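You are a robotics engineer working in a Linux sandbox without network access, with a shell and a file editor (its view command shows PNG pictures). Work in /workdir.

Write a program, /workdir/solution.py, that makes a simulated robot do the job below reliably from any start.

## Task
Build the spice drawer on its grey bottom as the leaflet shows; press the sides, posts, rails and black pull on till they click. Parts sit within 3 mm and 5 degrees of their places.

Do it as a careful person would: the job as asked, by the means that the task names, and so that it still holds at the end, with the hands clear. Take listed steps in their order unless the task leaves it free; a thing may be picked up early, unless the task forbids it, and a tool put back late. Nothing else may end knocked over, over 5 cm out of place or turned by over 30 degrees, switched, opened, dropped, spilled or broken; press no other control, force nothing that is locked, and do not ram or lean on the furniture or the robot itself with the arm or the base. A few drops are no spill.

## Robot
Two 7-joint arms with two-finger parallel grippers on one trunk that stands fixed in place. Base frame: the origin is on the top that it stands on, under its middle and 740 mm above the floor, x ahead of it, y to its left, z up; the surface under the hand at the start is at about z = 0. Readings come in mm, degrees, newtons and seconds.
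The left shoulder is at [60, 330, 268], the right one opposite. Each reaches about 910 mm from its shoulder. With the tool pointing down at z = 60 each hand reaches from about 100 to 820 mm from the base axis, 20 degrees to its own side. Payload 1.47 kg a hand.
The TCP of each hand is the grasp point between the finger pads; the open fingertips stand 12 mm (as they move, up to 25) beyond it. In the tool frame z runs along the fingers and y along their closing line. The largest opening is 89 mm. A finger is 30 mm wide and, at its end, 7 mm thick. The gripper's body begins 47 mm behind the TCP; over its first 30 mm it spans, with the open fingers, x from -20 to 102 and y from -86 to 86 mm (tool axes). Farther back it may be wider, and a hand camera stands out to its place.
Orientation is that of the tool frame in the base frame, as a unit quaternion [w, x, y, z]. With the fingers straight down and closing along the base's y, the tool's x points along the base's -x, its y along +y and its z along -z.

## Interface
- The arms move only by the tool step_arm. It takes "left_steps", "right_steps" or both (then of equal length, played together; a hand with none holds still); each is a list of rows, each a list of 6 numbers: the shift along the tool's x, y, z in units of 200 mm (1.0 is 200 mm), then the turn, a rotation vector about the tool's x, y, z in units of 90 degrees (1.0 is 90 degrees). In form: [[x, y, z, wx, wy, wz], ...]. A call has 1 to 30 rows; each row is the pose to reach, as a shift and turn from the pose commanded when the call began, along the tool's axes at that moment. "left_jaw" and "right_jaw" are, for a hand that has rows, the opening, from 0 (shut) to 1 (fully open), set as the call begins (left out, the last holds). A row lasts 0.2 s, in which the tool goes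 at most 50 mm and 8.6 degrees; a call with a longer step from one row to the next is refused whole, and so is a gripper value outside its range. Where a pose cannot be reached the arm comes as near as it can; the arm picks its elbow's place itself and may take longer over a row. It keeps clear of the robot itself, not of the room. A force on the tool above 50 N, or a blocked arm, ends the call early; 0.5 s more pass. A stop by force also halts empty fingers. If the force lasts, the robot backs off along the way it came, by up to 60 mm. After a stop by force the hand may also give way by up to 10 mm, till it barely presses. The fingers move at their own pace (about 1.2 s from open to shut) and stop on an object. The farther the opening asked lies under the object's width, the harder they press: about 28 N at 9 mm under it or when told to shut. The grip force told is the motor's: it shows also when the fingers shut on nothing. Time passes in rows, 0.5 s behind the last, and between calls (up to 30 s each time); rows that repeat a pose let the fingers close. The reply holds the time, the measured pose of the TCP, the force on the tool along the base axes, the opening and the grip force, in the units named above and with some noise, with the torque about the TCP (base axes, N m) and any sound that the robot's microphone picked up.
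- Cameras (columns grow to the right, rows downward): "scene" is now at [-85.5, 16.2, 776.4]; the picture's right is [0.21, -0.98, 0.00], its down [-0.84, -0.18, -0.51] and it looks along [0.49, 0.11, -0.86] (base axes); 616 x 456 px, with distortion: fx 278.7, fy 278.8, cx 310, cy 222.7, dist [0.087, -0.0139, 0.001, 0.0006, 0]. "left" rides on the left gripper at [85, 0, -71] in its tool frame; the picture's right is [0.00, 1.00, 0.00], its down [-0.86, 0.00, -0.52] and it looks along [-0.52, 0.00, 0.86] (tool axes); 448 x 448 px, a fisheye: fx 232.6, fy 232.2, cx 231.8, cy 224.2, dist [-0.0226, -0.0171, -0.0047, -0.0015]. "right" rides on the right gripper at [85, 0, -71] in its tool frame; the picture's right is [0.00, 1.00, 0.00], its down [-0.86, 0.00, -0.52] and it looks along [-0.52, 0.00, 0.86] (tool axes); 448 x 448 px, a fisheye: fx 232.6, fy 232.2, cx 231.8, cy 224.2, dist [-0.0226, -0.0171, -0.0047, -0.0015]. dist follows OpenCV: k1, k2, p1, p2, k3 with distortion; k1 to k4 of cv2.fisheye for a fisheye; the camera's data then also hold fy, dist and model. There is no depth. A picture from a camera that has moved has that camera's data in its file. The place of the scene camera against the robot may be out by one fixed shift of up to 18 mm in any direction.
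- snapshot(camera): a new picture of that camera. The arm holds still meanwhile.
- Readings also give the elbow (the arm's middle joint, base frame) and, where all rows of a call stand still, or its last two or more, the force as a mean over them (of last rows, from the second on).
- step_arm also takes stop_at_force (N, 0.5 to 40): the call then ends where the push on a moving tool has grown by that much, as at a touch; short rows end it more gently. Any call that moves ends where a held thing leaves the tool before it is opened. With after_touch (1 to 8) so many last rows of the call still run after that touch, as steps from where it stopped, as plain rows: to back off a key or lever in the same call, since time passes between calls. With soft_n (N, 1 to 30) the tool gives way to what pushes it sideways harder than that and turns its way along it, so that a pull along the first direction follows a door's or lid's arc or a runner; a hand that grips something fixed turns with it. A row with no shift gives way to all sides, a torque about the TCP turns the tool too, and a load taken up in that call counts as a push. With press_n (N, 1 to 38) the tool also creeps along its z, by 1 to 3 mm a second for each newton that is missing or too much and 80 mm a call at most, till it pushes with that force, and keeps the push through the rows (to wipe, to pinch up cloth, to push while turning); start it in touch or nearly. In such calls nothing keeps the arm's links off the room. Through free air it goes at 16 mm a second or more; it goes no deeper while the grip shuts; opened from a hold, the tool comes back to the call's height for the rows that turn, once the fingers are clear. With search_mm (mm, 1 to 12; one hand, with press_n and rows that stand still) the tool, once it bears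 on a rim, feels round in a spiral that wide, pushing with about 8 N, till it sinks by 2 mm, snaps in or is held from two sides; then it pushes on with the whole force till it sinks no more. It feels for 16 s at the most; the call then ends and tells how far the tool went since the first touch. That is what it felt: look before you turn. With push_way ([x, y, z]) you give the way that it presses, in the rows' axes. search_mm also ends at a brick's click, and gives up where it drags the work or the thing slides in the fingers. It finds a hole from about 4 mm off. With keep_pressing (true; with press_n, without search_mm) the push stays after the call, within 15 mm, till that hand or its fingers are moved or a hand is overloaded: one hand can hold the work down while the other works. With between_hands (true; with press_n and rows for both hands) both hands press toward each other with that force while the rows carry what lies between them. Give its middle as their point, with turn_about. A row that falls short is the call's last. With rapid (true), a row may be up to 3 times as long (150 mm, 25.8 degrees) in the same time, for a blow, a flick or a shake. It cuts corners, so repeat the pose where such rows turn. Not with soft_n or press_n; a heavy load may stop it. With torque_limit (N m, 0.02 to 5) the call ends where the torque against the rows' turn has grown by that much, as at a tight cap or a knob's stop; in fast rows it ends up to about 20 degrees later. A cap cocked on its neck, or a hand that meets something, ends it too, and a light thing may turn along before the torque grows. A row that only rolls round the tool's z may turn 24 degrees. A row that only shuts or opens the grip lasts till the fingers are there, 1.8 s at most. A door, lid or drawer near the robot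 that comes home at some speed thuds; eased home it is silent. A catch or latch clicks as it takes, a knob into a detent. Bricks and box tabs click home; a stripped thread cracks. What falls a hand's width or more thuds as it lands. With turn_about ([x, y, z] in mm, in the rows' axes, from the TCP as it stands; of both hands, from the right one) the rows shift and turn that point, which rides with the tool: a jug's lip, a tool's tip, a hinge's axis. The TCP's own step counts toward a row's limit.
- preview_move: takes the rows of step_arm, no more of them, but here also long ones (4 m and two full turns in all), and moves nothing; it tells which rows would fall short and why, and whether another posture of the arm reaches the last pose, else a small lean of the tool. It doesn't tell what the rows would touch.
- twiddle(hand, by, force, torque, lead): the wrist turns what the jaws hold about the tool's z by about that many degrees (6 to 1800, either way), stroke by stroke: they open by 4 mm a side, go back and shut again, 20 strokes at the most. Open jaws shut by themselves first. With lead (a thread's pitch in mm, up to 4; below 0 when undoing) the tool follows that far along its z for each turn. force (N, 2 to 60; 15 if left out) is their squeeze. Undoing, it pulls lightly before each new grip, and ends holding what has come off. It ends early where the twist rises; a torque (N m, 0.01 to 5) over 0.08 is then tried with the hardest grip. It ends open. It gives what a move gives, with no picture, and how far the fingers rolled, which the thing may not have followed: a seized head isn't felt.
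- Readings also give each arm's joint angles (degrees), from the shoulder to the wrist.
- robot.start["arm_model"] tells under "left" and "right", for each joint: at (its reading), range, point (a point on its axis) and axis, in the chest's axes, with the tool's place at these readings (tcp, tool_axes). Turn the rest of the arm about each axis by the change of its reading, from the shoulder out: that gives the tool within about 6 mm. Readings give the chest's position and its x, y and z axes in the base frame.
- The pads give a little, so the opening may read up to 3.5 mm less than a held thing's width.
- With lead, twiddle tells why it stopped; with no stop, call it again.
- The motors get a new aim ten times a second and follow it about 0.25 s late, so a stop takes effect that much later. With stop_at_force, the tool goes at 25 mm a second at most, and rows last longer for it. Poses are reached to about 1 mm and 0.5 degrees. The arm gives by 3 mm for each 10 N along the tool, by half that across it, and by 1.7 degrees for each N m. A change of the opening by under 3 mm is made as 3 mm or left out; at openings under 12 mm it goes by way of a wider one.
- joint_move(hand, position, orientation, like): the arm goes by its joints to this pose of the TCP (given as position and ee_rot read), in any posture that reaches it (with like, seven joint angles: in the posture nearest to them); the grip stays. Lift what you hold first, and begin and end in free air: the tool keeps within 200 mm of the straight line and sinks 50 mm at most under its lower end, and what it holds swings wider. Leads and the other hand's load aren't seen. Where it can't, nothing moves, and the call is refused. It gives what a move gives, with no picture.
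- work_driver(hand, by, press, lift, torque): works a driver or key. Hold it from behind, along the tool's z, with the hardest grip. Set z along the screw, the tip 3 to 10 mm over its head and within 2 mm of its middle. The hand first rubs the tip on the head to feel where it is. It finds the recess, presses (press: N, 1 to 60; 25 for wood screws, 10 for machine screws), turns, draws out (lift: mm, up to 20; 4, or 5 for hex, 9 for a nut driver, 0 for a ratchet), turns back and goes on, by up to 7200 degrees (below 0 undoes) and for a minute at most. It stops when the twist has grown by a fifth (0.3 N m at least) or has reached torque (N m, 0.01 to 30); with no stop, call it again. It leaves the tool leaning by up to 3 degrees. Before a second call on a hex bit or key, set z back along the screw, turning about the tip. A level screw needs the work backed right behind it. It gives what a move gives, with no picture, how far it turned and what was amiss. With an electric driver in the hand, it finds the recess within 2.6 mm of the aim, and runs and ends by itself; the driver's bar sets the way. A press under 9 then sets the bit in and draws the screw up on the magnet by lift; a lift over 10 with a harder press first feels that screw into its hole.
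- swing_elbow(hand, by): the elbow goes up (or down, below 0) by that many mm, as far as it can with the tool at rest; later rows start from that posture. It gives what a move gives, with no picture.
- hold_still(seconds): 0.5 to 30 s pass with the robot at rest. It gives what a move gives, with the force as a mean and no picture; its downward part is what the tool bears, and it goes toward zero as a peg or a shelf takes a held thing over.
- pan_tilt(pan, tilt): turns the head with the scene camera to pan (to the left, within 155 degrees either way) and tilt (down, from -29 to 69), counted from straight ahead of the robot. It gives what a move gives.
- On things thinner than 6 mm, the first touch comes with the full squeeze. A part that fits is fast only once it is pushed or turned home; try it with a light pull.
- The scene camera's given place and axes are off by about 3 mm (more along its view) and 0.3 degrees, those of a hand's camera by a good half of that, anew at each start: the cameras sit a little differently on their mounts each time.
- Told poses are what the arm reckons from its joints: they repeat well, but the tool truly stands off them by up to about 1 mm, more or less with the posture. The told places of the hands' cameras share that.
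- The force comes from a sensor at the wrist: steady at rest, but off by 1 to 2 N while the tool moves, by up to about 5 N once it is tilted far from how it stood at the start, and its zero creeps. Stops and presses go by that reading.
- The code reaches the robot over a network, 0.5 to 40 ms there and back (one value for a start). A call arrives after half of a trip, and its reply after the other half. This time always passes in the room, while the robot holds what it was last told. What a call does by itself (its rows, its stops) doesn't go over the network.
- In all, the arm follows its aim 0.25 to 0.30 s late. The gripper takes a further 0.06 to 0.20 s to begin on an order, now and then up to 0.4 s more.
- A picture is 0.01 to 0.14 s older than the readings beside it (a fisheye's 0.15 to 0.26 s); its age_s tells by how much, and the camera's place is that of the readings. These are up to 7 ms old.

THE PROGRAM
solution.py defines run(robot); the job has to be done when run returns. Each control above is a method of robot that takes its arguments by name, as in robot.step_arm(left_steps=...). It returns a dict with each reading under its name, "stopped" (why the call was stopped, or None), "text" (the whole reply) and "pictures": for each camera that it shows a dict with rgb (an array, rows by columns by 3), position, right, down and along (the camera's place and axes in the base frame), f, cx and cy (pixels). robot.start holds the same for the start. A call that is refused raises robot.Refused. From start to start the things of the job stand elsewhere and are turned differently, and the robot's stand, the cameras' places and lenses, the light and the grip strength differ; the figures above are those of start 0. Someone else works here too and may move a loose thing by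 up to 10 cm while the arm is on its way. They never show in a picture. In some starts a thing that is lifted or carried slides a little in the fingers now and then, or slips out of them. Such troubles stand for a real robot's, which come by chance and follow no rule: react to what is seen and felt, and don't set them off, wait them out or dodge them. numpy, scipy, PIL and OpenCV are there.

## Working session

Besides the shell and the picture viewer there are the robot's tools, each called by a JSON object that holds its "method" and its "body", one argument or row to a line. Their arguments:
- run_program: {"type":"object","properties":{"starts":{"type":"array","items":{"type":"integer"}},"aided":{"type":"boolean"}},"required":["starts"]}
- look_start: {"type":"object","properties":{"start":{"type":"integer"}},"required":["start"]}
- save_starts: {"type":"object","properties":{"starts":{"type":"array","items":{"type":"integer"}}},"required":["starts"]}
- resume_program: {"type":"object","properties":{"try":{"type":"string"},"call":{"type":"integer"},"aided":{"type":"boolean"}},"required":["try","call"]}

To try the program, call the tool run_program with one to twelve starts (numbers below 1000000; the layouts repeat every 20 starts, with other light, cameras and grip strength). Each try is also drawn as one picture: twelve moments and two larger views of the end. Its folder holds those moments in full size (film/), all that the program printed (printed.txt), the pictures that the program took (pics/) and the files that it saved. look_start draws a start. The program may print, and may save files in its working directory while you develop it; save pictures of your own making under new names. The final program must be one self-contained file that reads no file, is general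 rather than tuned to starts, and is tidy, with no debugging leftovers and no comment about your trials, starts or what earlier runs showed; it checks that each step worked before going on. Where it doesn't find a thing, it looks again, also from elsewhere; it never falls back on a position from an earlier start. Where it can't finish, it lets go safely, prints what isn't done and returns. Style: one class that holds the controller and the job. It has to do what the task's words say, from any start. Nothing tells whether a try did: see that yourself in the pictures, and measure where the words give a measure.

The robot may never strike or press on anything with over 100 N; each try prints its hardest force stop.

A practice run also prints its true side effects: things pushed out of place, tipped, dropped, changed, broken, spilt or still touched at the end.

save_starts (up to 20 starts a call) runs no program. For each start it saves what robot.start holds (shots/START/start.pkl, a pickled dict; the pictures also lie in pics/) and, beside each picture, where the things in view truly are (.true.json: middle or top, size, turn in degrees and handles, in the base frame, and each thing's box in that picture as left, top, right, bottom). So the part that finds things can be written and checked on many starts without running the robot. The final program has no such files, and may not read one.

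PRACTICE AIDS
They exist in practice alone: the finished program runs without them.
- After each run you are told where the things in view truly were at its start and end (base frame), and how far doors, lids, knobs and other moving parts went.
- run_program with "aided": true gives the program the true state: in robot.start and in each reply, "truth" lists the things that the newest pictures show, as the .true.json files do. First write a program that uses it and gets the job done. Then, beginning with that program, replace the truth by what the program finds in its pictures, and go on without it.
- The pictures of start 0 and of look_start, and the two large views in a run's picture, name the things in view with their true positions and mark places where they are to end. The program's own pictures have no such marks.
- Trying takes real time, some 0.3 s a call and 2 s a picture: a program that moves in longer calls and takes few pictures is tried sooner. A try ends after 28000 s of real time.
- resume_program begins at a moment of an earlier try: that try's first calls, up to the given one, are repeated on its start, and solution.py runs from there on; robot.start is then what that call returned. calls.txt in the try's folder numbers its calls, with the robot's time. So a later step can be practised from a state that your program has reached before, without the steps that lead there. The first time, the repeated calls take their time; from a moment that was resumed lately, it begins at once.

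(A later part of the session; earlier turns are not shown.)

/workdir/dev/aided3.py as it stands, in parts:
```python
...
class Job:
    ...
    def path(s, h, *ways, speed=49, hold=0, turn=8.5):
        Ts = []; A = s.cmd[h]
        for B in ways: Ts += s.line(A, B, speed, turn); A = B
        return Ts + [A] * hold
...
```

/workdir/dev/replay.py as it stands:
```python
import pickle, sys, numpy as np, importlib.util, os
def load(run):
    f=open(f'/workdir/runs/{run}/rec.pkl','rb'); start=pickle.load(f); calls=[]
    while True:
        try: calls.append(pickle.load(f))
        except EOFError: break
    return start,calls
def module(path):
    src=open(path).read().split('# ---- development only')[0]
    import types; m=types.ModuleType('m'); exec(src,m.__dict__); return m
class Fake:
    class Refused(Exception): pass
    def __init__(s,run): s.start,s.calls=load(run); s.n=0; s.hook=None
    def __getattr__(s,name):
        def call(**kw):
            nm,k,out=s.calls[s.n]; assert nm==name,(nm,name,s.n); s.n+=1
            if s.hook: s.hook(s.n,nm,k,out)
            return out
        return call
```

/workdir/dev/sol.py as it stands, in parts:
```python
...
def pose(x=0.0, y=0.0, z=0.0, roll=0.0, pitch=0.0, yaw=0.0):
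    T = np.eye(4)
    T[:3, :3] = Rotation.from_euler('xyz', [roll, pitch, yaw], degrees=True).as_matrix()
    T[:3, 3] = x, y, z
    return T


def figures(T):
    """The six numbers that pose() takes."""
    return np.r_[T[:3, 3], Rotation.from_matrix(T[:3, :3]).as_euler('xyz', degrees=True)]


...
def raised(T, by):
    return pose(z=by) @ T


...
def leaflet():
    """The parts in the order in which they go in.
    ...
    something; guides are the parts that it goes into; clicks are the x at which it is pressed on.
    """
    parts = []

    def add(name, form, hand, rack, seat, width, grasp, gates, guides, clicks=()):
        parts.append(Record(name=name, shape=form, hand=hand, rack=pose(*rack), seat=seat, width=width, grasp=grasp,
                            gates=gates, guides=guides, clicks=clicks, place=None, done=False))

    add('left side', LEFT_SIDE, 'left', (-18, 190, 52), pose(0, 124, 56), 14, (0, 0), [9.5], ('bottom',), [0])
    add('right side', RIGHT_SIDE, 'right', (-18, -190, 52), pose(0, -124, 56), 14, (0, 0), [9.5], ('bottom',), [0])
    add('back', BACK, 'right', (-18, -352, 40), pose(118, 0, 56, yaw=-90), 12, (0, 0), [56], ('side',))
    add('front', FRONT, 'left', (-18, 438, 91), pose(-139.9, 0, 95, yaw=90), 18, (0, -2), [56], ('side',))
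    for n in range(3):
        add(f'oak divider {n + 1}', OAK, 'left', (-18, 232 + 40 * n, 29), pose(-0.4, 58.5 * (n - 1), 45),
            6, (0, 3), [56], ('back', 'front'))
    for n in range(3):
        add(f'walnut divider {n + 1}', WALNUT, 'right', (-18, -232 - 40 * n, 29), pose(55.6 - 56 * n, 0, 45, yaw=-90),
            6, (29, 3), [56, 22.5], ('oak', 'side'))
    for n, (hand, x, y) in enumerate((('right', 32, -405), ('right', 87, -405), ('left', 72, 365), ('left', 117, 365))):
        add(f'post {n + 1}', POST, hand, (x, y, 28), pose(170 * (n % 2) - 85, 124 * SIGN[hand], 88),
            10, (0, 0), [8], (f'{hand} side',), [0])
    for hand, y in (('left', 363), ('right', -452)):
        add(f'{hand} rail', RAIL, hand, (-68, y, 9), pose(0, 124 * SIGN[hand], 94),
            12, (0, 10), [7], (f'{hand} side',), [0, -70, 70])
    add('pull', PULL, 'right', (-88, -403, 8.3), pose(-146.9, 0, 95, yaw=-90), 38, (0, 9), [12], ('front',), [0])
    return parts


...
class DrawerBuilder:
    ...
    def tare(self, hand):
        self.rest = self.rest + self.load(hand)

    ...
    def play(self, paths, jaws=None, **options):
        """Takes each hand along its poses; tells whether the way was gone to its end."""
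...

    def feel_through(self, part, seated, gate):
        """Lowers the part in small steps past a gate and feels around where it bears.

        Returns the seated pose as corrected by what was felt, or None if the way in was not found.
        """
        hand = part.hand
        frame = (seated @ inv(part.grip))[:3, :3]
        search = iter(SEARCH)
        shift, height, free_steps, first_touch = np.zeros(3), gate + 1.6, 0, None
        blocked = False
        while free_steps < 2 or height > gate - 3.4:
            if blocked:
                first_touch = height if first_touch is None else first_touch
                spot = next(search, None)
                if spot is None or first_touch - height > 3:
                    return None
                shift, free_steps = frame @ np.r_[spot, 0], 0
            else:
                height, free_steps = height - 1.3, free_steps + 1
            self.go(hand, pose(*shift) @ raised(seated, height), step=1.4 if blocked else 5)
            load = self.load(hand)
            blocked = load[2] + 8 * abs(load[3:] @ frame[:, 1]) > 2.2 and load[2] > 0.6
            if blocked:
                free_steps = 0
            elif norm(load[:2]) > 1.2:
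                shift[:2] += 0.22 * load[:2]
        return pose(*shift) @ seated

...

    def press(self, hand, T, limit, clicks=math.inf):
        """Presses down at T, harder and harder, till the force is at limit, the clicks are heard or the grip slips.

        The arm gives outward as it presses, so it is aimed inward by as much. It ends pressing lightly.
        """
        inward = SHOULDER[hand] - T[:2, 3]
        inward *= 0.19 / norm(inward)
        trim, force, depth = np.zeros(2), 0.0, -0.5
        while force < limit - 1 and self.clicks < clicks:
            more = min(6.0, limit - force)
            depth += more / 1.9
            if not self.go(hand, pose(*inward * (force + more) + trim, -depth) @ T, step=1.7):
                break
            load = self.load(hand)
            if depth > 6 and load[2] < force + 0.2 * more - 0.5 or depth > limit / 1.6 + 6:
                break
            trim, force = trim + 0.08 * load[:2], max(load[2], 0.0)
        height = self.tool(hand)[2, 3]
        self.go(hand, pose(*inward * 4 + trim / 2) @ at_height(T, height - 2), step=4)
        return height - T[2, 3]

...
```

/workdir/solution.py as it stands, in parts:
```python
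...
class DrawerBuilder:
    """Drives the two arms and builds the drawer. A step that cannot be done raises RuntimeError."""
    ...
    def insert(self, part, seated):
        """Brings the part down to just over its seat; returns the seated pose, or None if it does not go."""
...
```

```bash
cd /workdir && wc -l runs/*/printed.txt; cat runs/012_start13/solution.py | tail -60; head -c 5000 runs/012_start13/printed.txt
```

```text
   23 runs/003_start0/printed.txt
    0 runs/004_start0/printed.txt
   65 runs/005_start0/printed.txt
   36 runs/006_start0/printed.txt
   70 runs/007_start0/printed.txt
   57 runs/008_start0/printed.txt
  171 runs/009_start0/printed.txt
   15 runs/010_start12/printed.txt
   16 runs/010_start13/printed.txt
   15 runs/010_start2/printed.txt
   16 runs/010_start4/printed.txt
  249 runs/011_start12/printed.txt
   82 runs/011_start13/printed.txt
   45 runs/012_start13/printed.txt
    5 runs/013_start21/printed.txt
  865 total
        print(s.last['text'])
        s.snap('scene', 'kit')
        for h in ('right', 'left'):
            s.travel(h, B @ pose(0, 0, 200) @ TD, jaw=89); s.snap(h, 'cal')
            s.go(h, B @ pose(0, 0, 120) @ TD)
            for y in (-90, 0, 90):
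                s.go(h, B @ pose(0, 0, 120, y) @ TD, hold=3, turn=23); s.snap(h, 'cal')
            s.go(h, B @ pose(0, 0, 120) @ TD, turn=23)
            if h == 'right': s.go(h, at(s.cmd[h], 200), s.parked(h))
        s.fit('left drawer side', 'left', K @ pose(0, 190, 83), B @ pose(0, 124, 56), (0, 0, 0), 14, 9.5, 1)
        s.fit('right drawer side', 'right', K @ pose(0, -190, 83), B @ pose(0, -124, 56), (0, 0, 0), 14, 9.5, 1)
        s.fit('back', 'right', K @ pose(0, -352, 71), B @ pose(118.3, 0, 56, -90), (0, 0, 0), 12, 56)
        s.fit('front', 'left', K @ pose(0, 438, 122), B @ pose(-140.0, 0, 95, 90), (0, 0, -2), 18, 56)
        for a, b in ((232, -58.5), (272, 0), (312, 58.5)):
            s.fit('oak div', 'left', K @ pose(0, a, 60), B @ pose(-.3, b, 45), (0, 0, 3), 6, 56)
        for a, b in ((-232, 55.7), (-272, -.3), (-312, -56.3)):
            s.fit('walnut', 'right', K @ pose(0, a, 60), B @ pose(b, 0, 45, -90), (29, 0, 3), 6, 56)
        for h, x, y, a, b in (('left', 90, 365, -85, 124), ('left', 135, 365, 85, 124), ('right', 50, -405, -85, -124), ('right', 105, -405, 85, -124)):
            s.fit('post', h, K @ pose(x, y, 59), B @ pose(a, b, 88), (0, 0, 0), 10, 8, 1)
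        s.fit('rail', 'right', K @ pose(-50, -452, 40), B @ pose(0, -124, 94), (0, 0, 10), 12, 7, 1)
        s.fit('rail', 'left', K @ pose(-50, 363, 40), B @ pose(0, 124, 94), (0, 0, 10), 12, 7, 1)
        s.fit('pull', 'right', K @ pose(-70, -404, 39.3), B @ pose(-147.0, 0, 95, -90), (0, 0, 9), 38, 12, 1)
        s.go('right', at(s.cmd['right'], 250), s.parked('right'))
        s.snap('scene', 'end')
        print('END', s.last['time_s'])


def run(robot):
    s = Job(robot); h = 'right'; s.log = []; s.part = 2
    s.K = np.array([[1.0, 0.0, 0.0, 305.0], [0.0, 1.0, 0.0, 20.0], [0.0, 0.0, 1.0, 0.0], [0.0, 0.0, 0.0, 1.0]]); s.B = s.K @ pose(18, 0, 31)
    H = s.cmd[h] = np.array([[2.220446049250313e-16, -1.0, 0.0, 440.90000000000003], [-1.0, -2.220446049250313e-16, 0.0, 20.100000000000023], [0.0, 0.0, -1.0, 157.7], [0.0, 0.0, 0.0, 1.0]])
    if 'right_position' not in s.last: s.go(h, H)
    Q = up(H, -71); dst = s.B @ pose(118.3, 0, 56, -90)
    def p(): return np.round(s.pos(h) - Q[:3, 3], 1)
    for ax in (0, 1):
        out = []
        for v in (.3, .6, .9, 1.2, .9, .6, .3, 0, -.3, -.6, -.9, 0):
            d = [0, 0, 0]; d[ax] = v
            s.play({h: [pose(*d) @ H]}); out.append((v, *p()[:2].tolist()))
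        print('axis', ax, out)
    s.go(h, H @ pose(-20, 0, 0), hold=1)
    s.snap(h, 'hover', 'back', dst)
    A = pose(-8, 6, 0) @ Q
    s.go(h, up(A, 62), hold=1); s.rep(h, 'free')
    for d in (58, 57, 56, 55, 54, 54, 54, 54, 53, 53, 53, 53, 54, 55, 56, 57):
        s.play({h: [up(A, d)] * 2}); s.rep(h, 'd %d' % d)
    s.go(h, H @ pose(-20, 0, 0), hold=1)
    print(s.snap(h, 'hover', 'back', dst))
    s.go(h, up(A, 62), hold=1)
    for d in (58, 56, 55, 54):
        s.play({h: [up(A, d)] * 2}); s.rep(h, 'd %d' % d)
    for k in range(3):
        s.play({h: [pose(math.cos(a), math.sin(a)) @ up(A, 54) for a in np.arange(8) * np.pi / 4] + [up(A, 54)] * 2}); s.rep(h, 'circle')
    for d in (55, 56, 57):
        s.play({h: [up(A, d)] * 2}); s.rep(h, 'd %d' % d)
    A = pose(-8, 0, 0) @ Q
    for d in (58, 56, 55, 54, 53, 52, 53, 54, 55, 56, 57):
        s.play({h: [up(A, d)] * 2}); s.rep(h, 'both %d' % d)
    s.go(h, H @ pose(-20, 0, 0), hold=1)
    print(s.snap(h, 'hover', 'back', dst))
axis 0 [(0.3, 0.1, 0.1), (0.6, 0.9, -0.0), (0.9, 0.9, -0.1), (1.2, 0.9, -0.1), (0.9, 0.9, -0.1), (0.6, 0.9, -0.1), (0.3, 0.9, -0.1), (0, 0.1, -0.0), (-0.3, 0.1, -0.0), (-0.6, 0.1, -0.0), (-0.9, -0.8, -0.1), (0, 0.2, -0.1)]
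axis 1 [(0.3, 0.2, -0.2), (0.6, 0.2, -0.2), (0.9, 0.1, 0.7), (1.2, -0.0, 0.7), (0.9, -0.0, 0.7), (0.6, -0.0, 0.7), (0.3, -0.0, -0.1), (0, -0.0, -0.1), (-0.3, -0.0, -0.1), (-0.6, -0.0, -0.1), (-0.9, 0.2, -1.0), (0, 0.4, -0.3)]
   truth hover [-1.3 19. ] 71.0 -90.0 0
   free [ 0.5 -0.2 -0.5] z 148.2 [-0.1  0.1 -1. ] [-0.02, -0.01, 0.01] 12.0 
   d 58 [ 0.4 -0.1  0.2] z 144.9 [ 0.   0.1 -1. ] [-0.01, 0.01, 0.0] 12.0 
   d 57 [ 0.5 -0.1  0. ] z 143.7 [-0.1  0.1 -0.4] [0.08, -0.02, -0.02] 12.0 
   d 56 [0.2 0.2 0.6] z 143.3 [0.5 0.  0.3] [0.16, -0.03, -0.06] 12.0 
   d 55 [0.5 0.3 1.1] z 142.8 [ 0.  -0.9  2. ] [0.24, -0.01, 0.0] 12.0 
   d 54 [0.7 0.3 1.7] z 142.4 [-0.4 -1.8  2.7] [0.32, 0.01, 0.03] 12.0 
   d 54 [0.7 0.4 1.7] z 142.4 [-0.2 -1.4  2.5] [0.27, 0.03, 0.02] 12.0 
   d 54 [0.7 0.4 1.7] z 142.4 [-0.3 -1.3  2.4] [0.27, 0.01, 0.02] 12.0 
   d 54 [0.7 0.4 1.7] z 142.4 [-0.2 -1.1  2.3] [0.28, 0.02, 0.02] 12.0 
   d 53 [0.7 0.1 1.1] z 140.8 [-0.4  0.7  2.1] [0.3, 0.02, 0.02] 12.0 
   d 53 [0.8 0.1 1. ] z 140.7 [-0.4  0.9  1.9] [0.3, 0.02, 0.03] 12.0 
   d 53 [0.8 0.1 0.9] z 140.6 [-0.5  1.1  1.8] [0.32, 0.01, 0.03] 12.0 
   d 53 [ 0.8 -0.   0.9] z 140.6 [-0.5  1.2  1.8] [0.32, 0.03, 0.03] 12.0 
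   d 54 [0.5 0.1 0.3] z 141.0 [0.  0.1 1.1] [0.23, 0.01, -0.01] 12.0 
   d 55 [ 0.2  0.1 -0.1] z 141.6 [-0.4  0.2 -0.7] [0.03, -0.01, 0.02] 12.0 
   d 56 [ 0.2 -0.  -0.1] z 142.6 [ 0.   0.2 -1.2] [-0.04, 0.01, 0.0] 12.0 
   d 57 [ 0.3 -0.2 -0.1] z 143.6 [-0.1  0.3 -1.3] [-0.05, -0.01, 0.0] 12.0 
   truth hover [-1.3 19. ] 72.0 -90.0 1
{'name': 'drawer back', 'centre': [440.0, 39.0, 129.0], 'size': [241.0, 12.0, 56.0], 'yaw': -90.0, 'tilt': 1, 'foot_top_z': [100.0, 159.0]}
   d 58 [ 0.4 -0.1  0.1] z 144.8 [-0.1  0.1 -1. ] [0.0, -0.01, 0.01] 12.0 
   d 56 [ 0.4 -0.1  0.2] z 142.9 [-0.1  0.1 -1. ] [-0.02, -0.02, 0.0] 12.0 
   d 55 [ 0.3 -0.  -0.2] z 141.5 [-0.2  0.2 -0.4] [0.07, -0.03, -0.01] 12.0 
   d 54 [ 0.3 -0.   0.7] z 141.4 [-0.1 -0.4  0.1] [0.07, 0.01, 0.01] 12.0 
   circle [0.3 0.5 0.3] z 141.0 [-0.2 -0.3  0. ] [0.08, 0.0, 0.01] 12.0 
   circle [0.4 0.2 0.1] z 140.8 [ 0.1 -0.1 -0.3] [0.07, 0.0, -0.01] 12.0 
   circle [ 0.8 -0.2 -0.1] z 140.6 [-0.1  0.  -0.3] [0.01, -0.01, 0.0] 12.0 
   d 55 [ 0.4 -0.2 -0.3] z 141.4 [ 0.   0.2 -1.1] [-0.03, 0.02, 0.0] 12.0 
   d 56 [ 0.2 -0.4 -0.1] z 142.6 [-0.3  0.1 -1.2] [-0.02, -0.03, 0.0] 12.0 
   d 57 [-0.  -0.3  0. ] z 143.7 [-0.1  0.2 -1.1] [-0.03, -0.01, 0.0] 12.0 
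   both 58 [0.4 0.1 0.1] z 144.8 [-0.2 -0.2 -0.5] [-0.16, -0.01, 0.0] 12.0 
   both 56 [0.3 0.3 1.1] z 143.8 [-0.1  1.8  2.1] [-0.37, -0.03, 0.02] 12.0 
   both 55 [0.2 0.3 1.2] z 142.9 [0.  1.4 3.5] [-0.31, 0.0, 0.01] 12.0 
   both 54 [0.2 0.3 2.2] z 142.9 [-0.8  0.6  5.2] [-0.34, 0.01, 0.0] 12.0 
   both 53 [0.3 0.3 3.2] z 142.9 [-1.3 -0.6  7.1] [-0.27, 0.09, 0.02] 12.0 
   both 52 [0.3 0.3 4.2] z 142.9 [-2.3 -1.2  9.4] [-0.34, 0.08, 0.0] 12.0 
   both 53 [0.3 0.3 3.2] z 142.9 [-1.5 -0.6  7.2] [-0.28, 0.06, 0.01] 12.0 
   both 54 [0.3 0.3 2.2] z 142.9 [-0.7  0.5  5.3] [-0.3, 0.04, 0.0] 12.0 
   both 55 [0.3 0.3 1.2] z 142.9 [0.1 1.2 3.1] [-0.26, 0.0, 0.01] 12.0 
   both 56 [ 0.1 -0.2  0.2] z 142.9 [-0.2  0.5  0.7] [-0.22, -0.04, 0.02] 12.0 
   both 57 [-0.  -0.4 -0.2] z 143.5 [-0.1  0.1 -1.1] [-0.06, -0.01, 0.0] 12.0 
   truth hover [-1.3 18. ] 71.0 -90.0 0
{'name': 'drawer back', 'centre': [440.0, 38.0, 130.0], 'size': [241.0, 12.0, 56.0], 'yaw': -90.0, 'tilt': 0, 'foot_top_z': [101.0, 158.0]}
```

```bash
cd /workdir && cat dev/kin.py; python -c "import mujoco" ; python - <<'E'
import pickle
s=pickle.load(open('/workdir/shots/1/start.pkl','rb'))
print(s.keys()); print(s['pictures']['left']['right'], s['pictures']['left']['position'])
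E
```

```text
import pickle, numpy as np
from scipy.spatial.transform import Rotation as Rot
from scipy.optimize import least_squares
S=pickle.load(open('/workdir/shots/0/start.pkl','rb'))
def fk(h,q,S=S):
    m=S['arm_model'][h]; R=np.eye(3); t=np.array(S['chest position'],float); pts=[]
    for p,a,d in zip(m['point'],m['axis'],np.radians(np.array(q)-m['at'])):
        p=np.array(p); pts.append(R@p+t); r=Rot.from_rotvec(np.array(a)/np.linalg.norm(a)*d).as_matrix()
        t=t+R@(p-r@p); R=R@r
    return R@np.array(m['tcp'])+t, R@np.array(m['tool_axes']).T, pts
def ik(h,p,R,q0,w=np.array([0,0,1,0,1,0,0])*.02):
    lim=np.array(S['arm_model'][h]['range']).T+np.array([[3],[-3]])
    def f(q):
        a,B,_=fk(h,q); return np.r_[a-p,Rot.from_matrix(B@R.T).as_rotvec()*300,(q-q0)*(w+.001)]
    s=least_squares(f,np.clip(q0,lim[0]+1,lim[1]-1),bounds=lim)
    return s.x,np.linalg.norm(s.fun[:6])
def tool(yaw): return Rot.from_euler('z',yaw,degrees=True).as_matrix()@np.diag([-1.,1,-1])
if __name__=='__main__':
    for kx,ky in [(355,120),(355,20),(305,20),(305,70),(305,220)]:
        print('layout',kx,ky)
        for n,h,x,y,z,yaw in [('front','left',0,438,120,180),('rail','left',-50,363,50,180),('oak','left',0,272,63,180),('side','left',0,190,83,180),('front+','left',-122,0,124,270),('rail','right',-50,-452,50,180),('pull','right',-70,-404,48,180),('waln','right',0,-312,63,180),('pull+','right',-129,0,135,90),('back+','right',136,0,87,90)]:
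            p=np.array([kx+x,ky+y,z]); sg=1 if h=='left' else -1
            az=np.degrees(np.arctan2(330-sg*p[1],p[0]-60))
            best=None
            for j3 in (0,-30,30):
                q,e=ik(h,p,tool(yaw),np.array([az-j3,-20,j3,140,0,50,az+(90 if yaw!=180 else 0)]))
                if best is None or e<best[1]-.5: best=(q,e)
            print('  ',n,h,p,best[0].round(),round(best[1],1),fk(h,best[0])[2][3].round())
dict_keys(['stopped', 'text', 'time_s', 'left_position', 'left_ee_rot', 'left_force', 'left_torque', 'left_width', 'left_finger_force', 'left_joint angles', 'left_elbow', 'right_position', 'right_ee_rot', 'right_force', 'right_torque', 'right_width', 'right_finger_force', 'right_joint angles', 'right_elbow', 'chest position', 'chest axes', 'head pan, tilt', 'pictures', 'arm_model'])
[-1.5e-03  1.0e+00  1.0e-04] [373.5  68.6 347.2]
```

```bash
cd /workdir && python -c "import mujoco; print(mujoco.__version__)" 2>&1 | tail -1; pip list 2>/dev/null | head -50; cat > dev/t5.py <<'E'
import sys; sys.path.insert(0,'/workdir/dev')
from replay import *
np.set_printoptions(precision=2,suppress=True,linewidth=170)
run='013_start21'; m=module(f'/workdir/runs/{run}/solution.py'); r=Fake(run); b=m.DrawerBuilder(r)
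from scipy.spatial.transform import Rotation as R
def hook(n,nm,k,out):
    if nm=='step_arm' and (121<=n<=136 or 167<n<173 or 191<n<200 or 29<n<38 or 53<n<59):
        h='left' if 'left_steps' in k else 'right'
        q=out[h+'_ee_rot']; Rm=R.from_quat(np.roll(q,-1)).as_matrix()
        print(n,h,out[h+'_joint angles'],R.from_matrix(Rm@b.aim[h][:3,:3].T).as_rotvec(degrees=True), np.array(out[h+'_position'])-b.aim[h][:3,3])
r.hook=hook
b.run()
E
python dev/t5.py
```

```text
3.10.0
30 left [-8.4, -17.3, 24.9, 156.2, 11.1, 40.1, 7.0] [ 0.11  0.   -0.01] [-0.01  0.35  0.34]
31 left [-8.5, -16.3, 25.1, 156.5, 10.9, 38.9, 7.2] [ 0.11  0.11 -0.01] [-0.11  0.45 -0.26]
32 left [-8.5, -16.2, 25.1, 156.6, 10.9, 38.6, 7.2] [ 0.    0.   -0.01] [-0.11  0.45  0.14]
33 left [-8.5, -16.1, 25.1, 156.6, 10.9, 38.5, 7.2] [ 0.    0.   -0.01] [0.09 0.25 1.14]
34 left [-8.4, -16.1, 24.9, 156.7, 11.2, 38.5, 6.8] [-0.23 -0.   -0.01] [ 0.09 -0.55  1.14]
35 left [-8.6, -15.8, 25.3, 156.6, 10.7, 38.3, 7.5] [0.11 0.11 0.1 ] [-0.31  0.45 -0.46]
36 left [-8.6, -15.6, 25.3, 156.7, 10.7, 38.0, 7.5] [ 0.11  0.   -0.01] [-0.01  0.65  0.14]
37 left [-8.6, -15.4, 25.4, 156.8, 10.6, 37.8, 7.6] [ 0.11  0.   -0.01] [-0.11  0.55  0.44]
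left side: in
54 right [-5.0, 11.5, 51.7, 130.8, -13.3, 42.7, 55.7] [-0.    0.11  0.17] [-0.12 -0.19  0.31]
55 right [-4.5, 12.5, 51.1, 131.0, -14.4, 42.1, 56.5] [-0.    0.11  0.17] [-0.02 -0.59 -0.29]
56 right [-4.5, 12.6, 51.1, 131.1, -14.6, 41.9, 56.6] [-0.    0.11  0.17] [-0.02 -0.49 -0.19]
57 right [-4.4, 12.7, 50.9, 131.1, -14.7, 41.7, 56.8] [0.11 0.   0.17] [-0.02 -0.39  0.11]
58 right [-4.3, 12.8, 50.8, 131.2, -14.9, 41.6, 56.9] [0.11 0.   0.17] [-0.22 -0.39  0.51]
right side: in
back: in
121 left [-14.6, -67.2, 51.1, 152.6, 46.2, 85.6, 96.5] [-0.16 -0.   -0.04] [-0.17  0.4   0.39]
122 left [-14.2, -67.2, 52.4, 153.3, 47.3, 84.6, 96.7] [-0.16 -0.   -0.12] [ 0.41  0.5  -0.41]
123 left [-14.1, -67.2, 53.0, 153.9, 47.9, 84.0, 96.7] [-0.16 -0.   -0.04] [ 0.21  0.4  -0.41]
124 left [-14.0, -67.2, 53.1, 154.0, 48.0, 83.9, 96.7] [-0.16 -0.   -0.04] [0.21 0.5  0.49]
125 left [-14.0, -67.1, 53.4, 154.2, 48.2, 83.6, 96.7] [-0.16 -0.   -0.04] [ 0.21  1.   -0.21]
126 left [-14.0, -67.1, 53.7, 154.3, 48.4, 83.4, 96.6] [-0.16 -0.   -0.12] [ 0.21  0.7  -0.41]
127 left [-13.7, -66.7, 55.0, 155.0, 49.3, 82.2, 96.7] [ 0.16  0.   -0.28] [-0.09 -0.   41.99]
128 left [-13.8, -66.7, 54.7, 154.7, 49.0, 82.6, 97.1] [0.08 0.08 0.2 ] [0.21 0.1  0.6 ]
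129 left [-13.7, -66.8, 54.9, 155.0, 49.3, 82.3, 97.1] [ 0.08 -0.08  0.2 ] [-0.09  0.1   0.3 ]
130 left [-13.7, -66.8, 55.2, 155.2, 49.5, 82.1, 97.1] [ 0.08 -0.08  0.2 ] [-0.09  0.2   0.1 ]
131 left [-13.6, -66.8, 55.2, 155.2, 49.6, 82.0, 97.1] [ 0.08 -0.08  0.2 ] [-0.39  0.2   0.7 ]
132 left [-13.3, -66.5, 56.3, 155.9, 50.3, 80.9, 97.0] [ 0.08 -0.24  0.04] [ 0.11 -0.   33.69]
133 left [-13.6, -66.0, 55.9, 155.7, 50.2, 81.2, 96.8] [-0.08  0.24  0.04] [ 0.11 -0.   -0.2 ]
134 left [-13.5, -66.0, 56.1, 155.9, 50.4, 80.9, 96.8] [-0.08  0.24  0.04] [ 0.11  0.2  -0.3 ]
135 left [-13.5, -66.0, 56.2, 156.0, 50.5, 80.8, 96.8] [-0.08  0.24  0.04] [-0.19  0.4   0.  ]
136 left [-13.5, -66.0, 56.6, 155.9, 50.5, 80.7, 97.0] [0.16 0.32 0.04] [-0.09  0.1   0.5 ]
168 left [-14.8, -68.5, 52.6, 153.5, 47.9, 85.6, 96.1] [-0.08 -0.08 -0.17] [-1.18  1.37 -0.6 ]
169 left [-14.7, -68.4, 53.3, 154.0, 48.5, 84.9, 96.0] [ 0.   -0.16 -0.17] [-1.08  1.27 -0.7 ]
170 left [-14.6, -68.4, 53.5, 154.2, 48.7, 84.7, 96.0] [ 0.   -0.16 -0.17] [-1.08  1.27 -0.9 ]
171 left [-14.5, -68.4, 53.7, 154.4, 48.9, 84.5, 96.0] [-0.08 -0.08 -0.17] [-1.08  1.47 -1.3 ]
172 left [-14.6, -68.3, 53.9, 154.3, 49.0, 84.4, 96.1] [ 0.   -0.16 -0.17] [-0.98  0.47 -0.4 ]
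192 left [-15.3, -67.9, 52.5, 153.1, 47.8, 85.7, 96.3] [-0.24  0.4   0.24] [0.12 0.87 0.1 ]
193 left [-15.2, -67.8, 53.2, 153.7, 48.4, 85.0, 96.2] [-0.24  0.4   0.24] [ 0.42  0.57 -0.1 ]
194 left [-15.2, -67.8, 53.3, 153.8, 48.5, 84.9, 96.2] [-0.16  0.32  0.24] [0.32 1.07 0.2 ]
195 left [-15.1, -67.8, 53.6, 154.0, 48.7, 84.7, 96.2] [-0.24  0.4   0.24] [ 0.12  1.07 -0.4 ]
196 left [-15.1, -67.8, 53.8, 154.2, 49.0, 84.4, 96.2] [-0.24  0.4   0.24] [ 0.12  0.97 -0.4 ]
197 left [-14.8, -67.5, 58.7, 156.8, 53.3, 80.8, 95.4] [-0.08  0.24  0.08] [ 0.42  0.07 21.7 ]
198 left [-14.5, -67.7, 58.3, 156.9, 53.0, 81.1, 95.6] [-0.08  0.24  0.08] [-0.78  0.37  0.1 ]
199 left [-14.5, -67.7, 58.6, 156.8, 53.1, 81.0, 95.7] [-0.    0.16  0.08] [-0.88 -0.03  0.4 ]
Stopped: the front is not to be found.
Not done: front, oak divider 1, oak divider 2, oak divider 3, walnut divider 1, walnut divider 2, walnut divider 3, post 1, post 2, post 3, post 4, left rail, right rail, pull
```

```bash
cd /workdir && cat > dev/bench.py <<'E'
"""My own rough stand-in (compliant hand + box parts) to debug the feel logic offline."""
import sys, numpy as np, mujoco
from scipy.spatial.transform import Rotation as R
sys.path.insert(0,'/workdir/dev')
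import sol
from sol import pose, inv, figures, raised
np.set_printoptions(precision=2,suppress=True,linewidth=170)
D=pose(373,120,31)
def box(x0,x1,y0,y1,z0,z1,extra=''):
    lo=np.minimum([x0,y0,z0],[x1,y1,z1])/1e3; hi=np.maximum([x0,y0,z0],[x1,y1,z1])/1e3
    return '<geom type="box" pos="%g %g %g" size="%g %g %g" %s/>'%(*(lo+hi)/2,*(hi-lo)/2,extra)
def comb(x0,x1,cuts,y0,y1,z0,z1):
    e=[x0]+[v for c in cuts for v in c]+[x1]
    return ''.join(box(a,b,y0,y1,z0,z1) for a,b in zip(e[::2],e[1::2]))
S=sol.SLOTS
def geoms(n):
    if 'side' in n:
        m=1 if 'left' in n else -1
        return box(-130,130,-3*m,7*m,-56,0)+comb(-130,130,[(-121.2,-112.8),(111.7,124.3)],-7*m,-3*m,-56,0)
    if n=='back': return box(-120.5,120.5,-3,6,-56,0)+comb(-120.5,120.5,S,-6,-3,-56,0)
    if n=='front': return box(-145,145,-9,9,-103,0)+box(-120.5,120.5,-23.7,-19.1,-95,-39)+comb(-120.5,120.5,S,-26.7,-23.7,-95,-39)+box(-110,110,-19.1,-9,-95,-39)
    if 'oak' in n: return box(-115,115,-3,3,-45,-22.6)+comb(-115,115,[(x-3.4,x+3.4) for x in(-56,0,56)],-3,3,-22.6,0)
    if 'walnut' in n: return box(-116.5,116.5,-3,3,-22.4,0)+comb(-116.5,116.5,[(x-3.4,x+3.4) for x in(-58.5,0,58.5)],-3,3,-45,-22.4)
def pq(T): return 'pos="%g %g %g" quat="%g %g %g %g"'%(*T[:3,3]/1e3,*np.roll(R.from_matrix(T[:3,:3]).as_quat(),1))
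class Bench:
    class Refused(Exception): pass
    def __init__(s,parts,k,grip,tool,rng,mu=.5,err=None):
        s.rng=rng; s.part=p=parts[k]; s.hand=p.hand; s.T0=tool; s.cmd=tool.copy(); s.pops=0
        x='<mujoco><option timestep="0.001" integrator="implicitfast" cone="elliptic" impratio="3"/><default><geom density="650" friction="%g .005 .0001" solref="0.004 1" solimp=".95 .99 .0005"/></default><worldbody>'%mu
        x+='<body %s>%s</body>'%(pq(D),box(-130,130,-131,131,-16,0))
        act=''
        for i,q in enumerate(parts[:k]):
            T=D@q.seat
            if 'side' in q.name:
                x+='<body %s gravcomp="1"><joint name="s%d" type="hinge" axis="1 0 0" pos="0 0 -.056" damping=".05" armature=".0005"/>%s</body>'%(pq(T@pose(y=rng.normal(0,.05),z=.4)),i,geoms(q.name))
                act+='<position joint="s%d" kp="60" forcerange="-.16 .16"/>'%i
            else:
                x+='<body %s><freejoint/>%s</body>'%(pq(T@pose(rng.uniform(-.35,.35),rng.uniform(-.1,.1),.02)),geoms(q.name))
        x+='<body name="part" %s><freejoint/>%s</body>'%(pq(tool@inv(grip)),geoms(p.name))
        x+='<body name="hand" %s gravcomp="1"><inertial pos="0 0 0" mass="2" diaginertia=".02 .02 .02"/>'%pq(tool)
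        hand=''
        for i,a in enumerate(('1 0 0','0 1 0','0 0 1')):
            x+='<joint name="t%d" type="slide" axis="%s" damping="300"/>'%(i,a); hand+='<position joint="t%d" kp="%g"/>'%(i,(6000,6000,3300)[i])
        for i,a in enumerate(('1 0 0','0 1 0','0 0 1')):
            x+='<joint name="r%d" type="hinge" axis="%s" damping="2"/>'%(i,a); hand+='<position joint="r%d" kp="33.7"/>'%i
        for i,m in enumerate((1,-1)):
            x+='<body gravcomp="1"><joint name="f%d" type="slide" axis="0 %d 0" damping="200" armature="1"/>%s</body>'%(i,-m,box(-11,11,m*p.width/2,m*(p.width/2+7),-12,24,'priority="1" friction=".5 .005 .0001" solref=".006 1"'))
            hand+='<motor joint="f%d"/>'%i
        x+='</body></worldbody><equality><joint joint1="f0" joint2="f1" solref=".003 1"/></equality><actuator>%s%s</actuator></mujoco>'%(hand,act)
        s.m=mujoco.MjModel.from_xml_string(x); s.d=mujoco.MjData(s.m); s.d.ctrl[6:8]=28
        s.m.opt.gravity[2]=0; mujoco.mj_step(s.m,s.d,200); s.m.opt.gravity[2]=-9.81; mujoco.mj_step(s.m,s.d,300)
        s.e=s.draw(); s.sent=np.zeros(6); s.bias=np.eye(4) if err is None else err; s.start=s.read(None); s.calls=0
    def draw(s): return s.rng.normal(0,1,6)*[.3,.3,.3,.13,.13,.13]
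    def body(s,n):
        b=s.d.body(n); T=np.eye(4); T[:3,:3]=b.xmat.reshape(3,3); T[:3,3]=b.xpos*1e3; return T
    def wrench(s):
        f=-s.d.actuator_force[:6]; return np.r_[s.T0[:3,:3]@f[:3],s.T0[:3,:3]@f[3:]]
    def read(s,stopped):
        T=s.body('hand'); w=s.wrench()+s.rng.normal(0,1,6)*[.2,.2,.2,.025,.025,.025]; h=s.hand
        return {h+'_position':T[:3,3].round(1),h+'_ee_rot':np.roll(R.from_matrix(T[:3,:3]).as_quat(),1).round(3),h+'_force':w[:3],h+'_torque':w[3:],h+'_width':s.part.width,'stopped':stopped,'text':'','time_s':s.d.time}
    def step_arm(s,stop_at_force=None,**k):
        s.calls+=1; C=s.cmd.copy(); f0=s.wrench()[:3]; stopped=None; pop=False
        for row in k[s.hand+'_steps']:
            T=np.eye(4); T[:3,3]=np.array(row[:3])*200; T[:3,:3]=R.from_rotvec(np.array(row[3:])*90,degrees=True).as_matrix()
            s.cmd=C@T; L=inv(s.T0)@s.cmd
            q=np.r_[L[:3,3],R.from_matrix(L[:3,:3]).as_euler('XYZ',degrees=True)]
            go=np.abs(q-s.sent)>[.5,.5,.5,.12,.12,.12]
            if go.any(): s.e=np.where(s.rng.random(6)<.3,s.draw(),s.e)
            s.sent=np.where(go,q,s.sent)
            u=(s.sent+s.e)*np.r_[[1e-3]*3,[np.pi/180]*3]; a=s.d.ctrl[:6].copy()
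            for i in range(1,11):
                s.d.ctrl[:6]=a+(u-a)*i/10; mujoco.mj_step(s.m,s.d,20)
                pop|=bool(np.abs(s.d.actuator_force[8:]).max()>.159)
                if stop_at_force and np.linalg.norm(s.wrench()[:3]-f0)>stop_at_force+1.5*np.abs(u-a).max()*1e3: stopped='force'; break
            if stopped: break
        if stopped:
            T=s.body('hand'); s.cmd=T; L=inv(s.T0)@T; s.sent=np.r_[L[:3,3],R.from_matrix(L[:3,:3]).as_euler('XYZ',degrees=True)]; s.d.ctrl[:6]=s.sent*np.r_[[1e-3]*3,[np.pi/180]*3]
        mujoco.mj_step(s.m,s.d,500); s.pops+=pop
        return s.read(stopped)
def trial(k,seed,sig=(.6,.6,.4,.15,.15),verbose=False,mu=None,cls=None):
    rng=np.random.default_rng(seed); parts=sol.leaflet(); p=parts[k]
    p.grip=pose(p.grasp[0],0,p.grasp[1])@sol.DOWN
    e=rng.normal(0,1,5)*sig
    seat=D@p.seat@pose(0,e[1],e[2],yaw=e[4])
    true=pose(-e[0],pitch=e[3])@p.grip
    tool=raised(seat@p.grip,p.gates[0][0]+16)
    r=Bench(parts,k,true,tool,rng,mu=mu or rng.uniform(.3,.8))
    b=(cls or sol.DrawerBuilder)(r); b.parts=parts; b.aim[p.hand]=tool; b.held=p; b.drawer=D
    if verbose:
        print('err',e); go=b.go
        def g(h,*a,**kw):
            ok=go(h,*a,**kw); l=sys._getframe(1).f_locals
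            print('  ',sys._getframe(1).f_code.co_name,ok,'ends',l['ends'].ravel() if 'ends' in l else '','F',b.load(h),'true',figures(inv(D@p.seat)@r.body('part')),'creep %.2f'%figures(inv(r.body('hand')@inv(true))@r.body('part'))[4]); return ok
        b.go=g
    found=b.insert(p,seat)
    f=figures(inv(D@p.seat)@r.body('part')); creep=figures(inv(r.body('hand')@inv(true))@r.body('part'))[4]
    ok=found is not None and f[2]<5
    return ok,found is not None,r.calls,r.pops,creep,f[4],e
if __name__=='__main__':
    from multiprocessing import Pool
    if sys.argv[1]=='v': print(trial(int(sys.argv[2]),int(sys.argv[3]),verbose=True)); sys.exit()
    n=int(sys.argv[2])
    for k in map(int,sys.argv[1].split(',')):
        with Pool(2) as P: out=P.starmap(trial,[(k,s) for s in range(n)])
        a=np.array([o[:6] for o in out],float)
        print(sol.leaflet()[k].name,'ok %d/%d'%(a[:,0].sum(),n),'false',int((a[:,1]>a[:,0]).sum()),'calls %.1f max %d'%(a[:,2].mean(),a[:,2].max()),'popped',int((a[:,3]>0).sum()),'creep %.2f max %.2f'%(np.abs(a[:,4]).mean(),np.abs(a[:,4]).max()),'tilt max %.2f'%np.abs(a[:,5]).max(),'bad',[i for i,o in enumerate(out) if not o[0]])
E
python - <<'E'
import re
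p='/workdir/dev/sol.py'; s=open(p).read()
a=s.index('    def feel_through(self'); b=s.index('    def press(self')
new='''    def bearing(self, hand, edge, half):
        """The forces on the two ends of an edge of the held part, along that edge's axes."""
        load = self.load(hand)
        torque = (1000 * load[3:] + np.cross(self.aim[hand][:3, 3] - edge[:3, 3], load[:3])) @ edge[:3, :3]
        return load[:3] @ edge[:3, :3] / 2 + np.outer((-1, 1), (0, torque[2], -torque[1])) / (2 * half)

    def feel_through(self, part, seat, gate):
        """Works the part past a gate: each end goes down as far as it is free, and is rubbed across where it bears.

        Returns the seat as it was felt and the height reached over it, or None if the way in was not found.
        """
        height, level, half = gate
        edge = seat @ pose(z=height + level)
        ends = np.array([[0, 0, 1.6]] * 2)
        floor = np.full(2, -3.0)
        rubs = iter(RUBS)
        blocked = np.zeros(2, bool)
        while blocked.any() or (ends[:, 2] > floor).any():
            _, yaw, rise = np.degrees((ends[1] - ends[0]) / (2 * half))
            here = edge @ pose(*ends.mean(0), pitch=-rise, yaw=yaw)
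            self.go(part.hand, here @ pose(z=-level) @ part.grip, step=1.2)
            forces = self.bearing(part.hand, here, half)
            blocked = forces[:, 2] > 0.7
            floor[blocked] = ends[blocked, 2] - 1.5
            ends[:, 2] = np.maximum(ends[:, 2] + (forces[:, 2] - 1.6) / 1.4, floor)
            ends[:, 0] += 0.35 * forces[:, 0].sum()
            ends[:, 1] += 0.6 * (forces[:, 1] - forces[:, 1].clip(-0.3, 0.3))
            if blocked.any():
                along, ends[blocked, 1] = next(rubs, (None, 0))
                if along is None:
                    return None
                ends[:, 0] = along if blocked.all() else ends[0, 0] + (0.5 if blocked[0] else -0.5)
        return seat @ pose(*ends.mean(0)[:2], yaw=math.degrees((ends[1, 1] - ends[0, 1]) / (2 * half)))

    def insert(self, part, seat):
        """Brings the part down to just over its seat; returns the seat as it was felt, or None if it does not go."""
        hand = part.hand
        self.go(hand, *(raised(seat @ part.grip, part.gates[0][0] + by) for by in (12, 5)), hold=2)
        self.tare(hand)
        for gate, below in zip(part.gates, [g[0] for g in part.gates[1:]] + [0]):
            seat = self.feel_through(part, seat, gate)
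            if seat is None:
                return None
            if gate[0] > 13 and not self.go(hand, raised(seat @ part.grip, below + 2.5), step=5, stop_at_force=8):
                return None
        return seat

'''
s=s[:a]+new+s[b:]
s=re.sub(r"SEARCH = .*?\n\n\n","RUBS = [(along, way * reach) for along, reach in ((0, 1.6), (0, 2.4), (1, 2.4), (-1, 2.4), (2, 3), (-2, 3)) for way in (1, -1)]\n\n\n",s,flags=re.S,count=1)
s=s.replace("14, (0, 0), [9.5]","14, (0, 0), [(9.5, -65, 75)]").replace("12, (0, 0), [56]","12, (0, 0), [(56, -56, 120)]").replace("18, (0, -2), [56]","18, (0, -2), [(56, -95, 120)]")
s=s.replace("6, (0, 3), [56]","6, (0, 3), [(56, -45, 114)]").replace("[56, 22.5]","[(56, -45, 116), (22.5, -22.5, 58.5)]").replace("10, (0, 0), [8]","10, (0, 0), [(8, -40, 200)]").replace("12, (0, 10), [7]","12, (0, 10), [(7, -13, 85)]").replace("(0, 9), [12]","(0, 9), [(12, -14, 50)]")
open(p,'w').write(s)
E
time python dev/bench.py v 3 1
```

```text
err [ 0.21  0.49  0.13 -0.2   0.14]
   insert True ends  F [ 0.01 -0.1  -4.74  0.02  0.03 -0.02] true [ 0.22  0.7  59.72  0.03  0.21 -0.13] creep 0.00
   feel_through True ends [0.  0.  1.6 0.  0.  1.6] F [-0.03 -0.32  1.39  0.04 -0.03  0.01] true [ 0.44  0.6  56.4  -0.   -0.    0.02] creep -0.18
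   feel_through True ends [-0.61  0.    0.74 -0.61  1.6   1.16] F [ 0.23  0.09  1.12  0.03 -0.13 -0.02] true [-0.78  0.96 55.58 -0.06 -0.39  0.35] creep -0.52
   feel_through True ends [-0.58  0.   -0.06 -0.58  1.6   0.48] F [ 0.21 -0.5   0.86  0.02 -0.08  0.02] true [-0.88  1.08 54.93 -0.   -0.72  0.37] creep -0.76
   feel_through True ends [-1.25  0.   -1.09 -1.25 -1.6  -0.16] F [-0.2   0.07  0.06 -0.    0.04  0.09] true [-1.56 -0.14 53.81  0.06 -0.79 -0.17] creep -0.91
   feel_through True ends [-1.23  0.   -2.2  -1.23 -1.49 -1.02] F [-0.95 -0.43  0.21  0.01  0.04  0.15] true [-1.62 -0.52 52.83  0.14 -1.01 -0.05] creep -1.00
   insert True ends  F [-1.59  2.79  3.09 -0.13  0.02  0.05] true [-1.06 -0.3   1.57 -0.06 -0.76  0.  ] creep -0.92
(np.True_, True, 7, 1, np.float64(-0.91785618913563), np.float64(-0.763523806101638), array([ 0.21,  0.49,  0.13, -0.2 ,  0.14]))
real	0m1.362s
user	0m1.174s
sys	0m0.161s
```

```bash
cd /workdir && cat > dev/t6.py <<'E'
import sys; sys.path.insert(0,'/workdir/dev')
from bench import *
import bench
rng=np.random.default_rng(0); parts=sol.leaflet(); p=parts[2]; p.grip=pose(0,0,0)@sol.DOWN
A=pose(-8,6,0)@D@p.seat@p.grip
Bench.draw=lambda s: np.zeros(6)
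r=Bench(parts,2,p.grip,raised(A,62),rng); b=sol.DrawerBuilder(r); b.aim['right']=raised(A,62); b.go('right',hold=1); b.tare('right')
def rep(t): print(t,r.wrench(),'creep %.2f'%figures(inv(r.body('hand')@inv(p.grip))@r.body('part'))[4])
for d in (58,57,56,55,54,54,54,53,53,53,54,55,56):
    b.play({'right':[raised(A,d)]*2}); rep(d)
for k in range(3):
    b.play({'right':[pose(np.cos(a),np.sin(a))@raised(A,53) for a in np.arange(8)*np.pi/4]+[raised(A,53)]*2}); rep('c')
E
sed -i 's/impratio="3"/impratio="20"/' dev/bench.py; python dev/t6.py
```

```text
58 [ 0.   -0.   -1.01  0.    0.   -0.  ] creep 0.00
57 [ 0.    0.   -1.01 -0.    0.    0.  ] creep 0.00
56 [ 0.01 -0.44 -0.12  0.07  0.    0.  ] creep 0.11
55 [ 0.01 -0.9   0.78  0.15  0.    0.  ] creep 0.36
54 [ 0.01 -1.22  1.36  0.19  0.    0.  ] creep 0.70
54 [ 0.   -0.8   0.55  0.13  0.    0.  ] creep 0.94
54 [-0.   -0.53  0.02  0.08  0.    0.  ] creep 1.10
53 [ 0.01 -0.99  0.87  0.15  0.    0.  ] creep 1.36
53 [-0.   -0.65  0.23  0.1   0.    0.  ] creep 1.55
53 [-0.   -0.43 -0.19  0.07  0.    0.  ] creep 1.68
54 [-0.   -0.   -1.01 -0.    0.   -0.  ] creep 1.68
55 [-0.   -0.   -1.01 -0.    0.    0.  ] creep 1.68
56 [-0.   -0.   -1.01 -0.    0.    0.  ] creep 1.68
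c [ 0.1  -0.11 -0.72  0.03 -0.   -0.01] creep 1.85
c [ 0.04 -0.04 -0.91  0.01 -0.   -0.  ] creep 1.91
c [ 0.02 -0.02 -0.96  0.   -0.   -0.  ] creep 1.93
```

```bash
cd /workdir && sed -i 's/impratio="20"/impratio="10" noslip_iterations="4"/' dev/bench.py; python dev/t6.py; time python dev/bench.py 2,3 30
```

```text
58 [ 0.    0.   -1.01 -0.    0.    0.  ] creep 0.00
57 [ 0.    0.   -1.01 -0.    0.    0.  ] creep 0.00
56 [ 0.01 -0.55  0.09  0.09  0.    0.  ] creep 0.03
55 [ 0.02 -1.28  1.52  0.21  0.    0.  ] creep 0.12
54 [ 0.03 -1.79  2.46  0.29  0.01  0.  ] creep 0.33
54 [ 0.02 -1.57  2.03  0.25  0.01  0.  ] creep 0.45
54 [ 0.02 -1.4   1.69  0.22  0.01  0.  ] creep 0.54
53 [ 0.01 -1.84  2.5   0.29  0.01  0.  ] creep 0.81
53 [-0.05 -1.6   2.03  0.25  0.01  0.01] creep 0.96
53 [-0.12 -1.38  1.62  0.22  0.01  0.02] creep 1.10
54 [-0.17 -0.33 -0.3   0.06  0.01  0.02] creep 1.15
55 [ 0.   -0.   -1.01 -0.    0.    0.  ] creep 1.15
56 [-0.   -0.   -1.01 -0.    0.    0.  ] creep 1.15
c [-0.02 -0.89  0.67  0.14  0.    0.  ] creep 1.40
c [ 0.15 -0.61  0.16  0.1  -0.   -0.01] creep 1.55
c [ 0.19 -0.39 -0.2   0.07 -0.01 -0.02] creep 1.66
back ok 22/30 false 0 calls 10.5 max 21 popped 13 creep 1.12 max 13.56 tilt max 14.12 bad [2, 6, 7, 13, 19, 22, 24, 27]
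front ok 19/30 false 0 calls 9.2 max 15 popped 14 creep 3.17 max 17.01 tilt max 17.24 bad [3, 5, 8, 11, 13, 18, 19, 21, 22, 23, 26]
real	0m27.376s
user	0m51.915s
sys	0m0.123s
```

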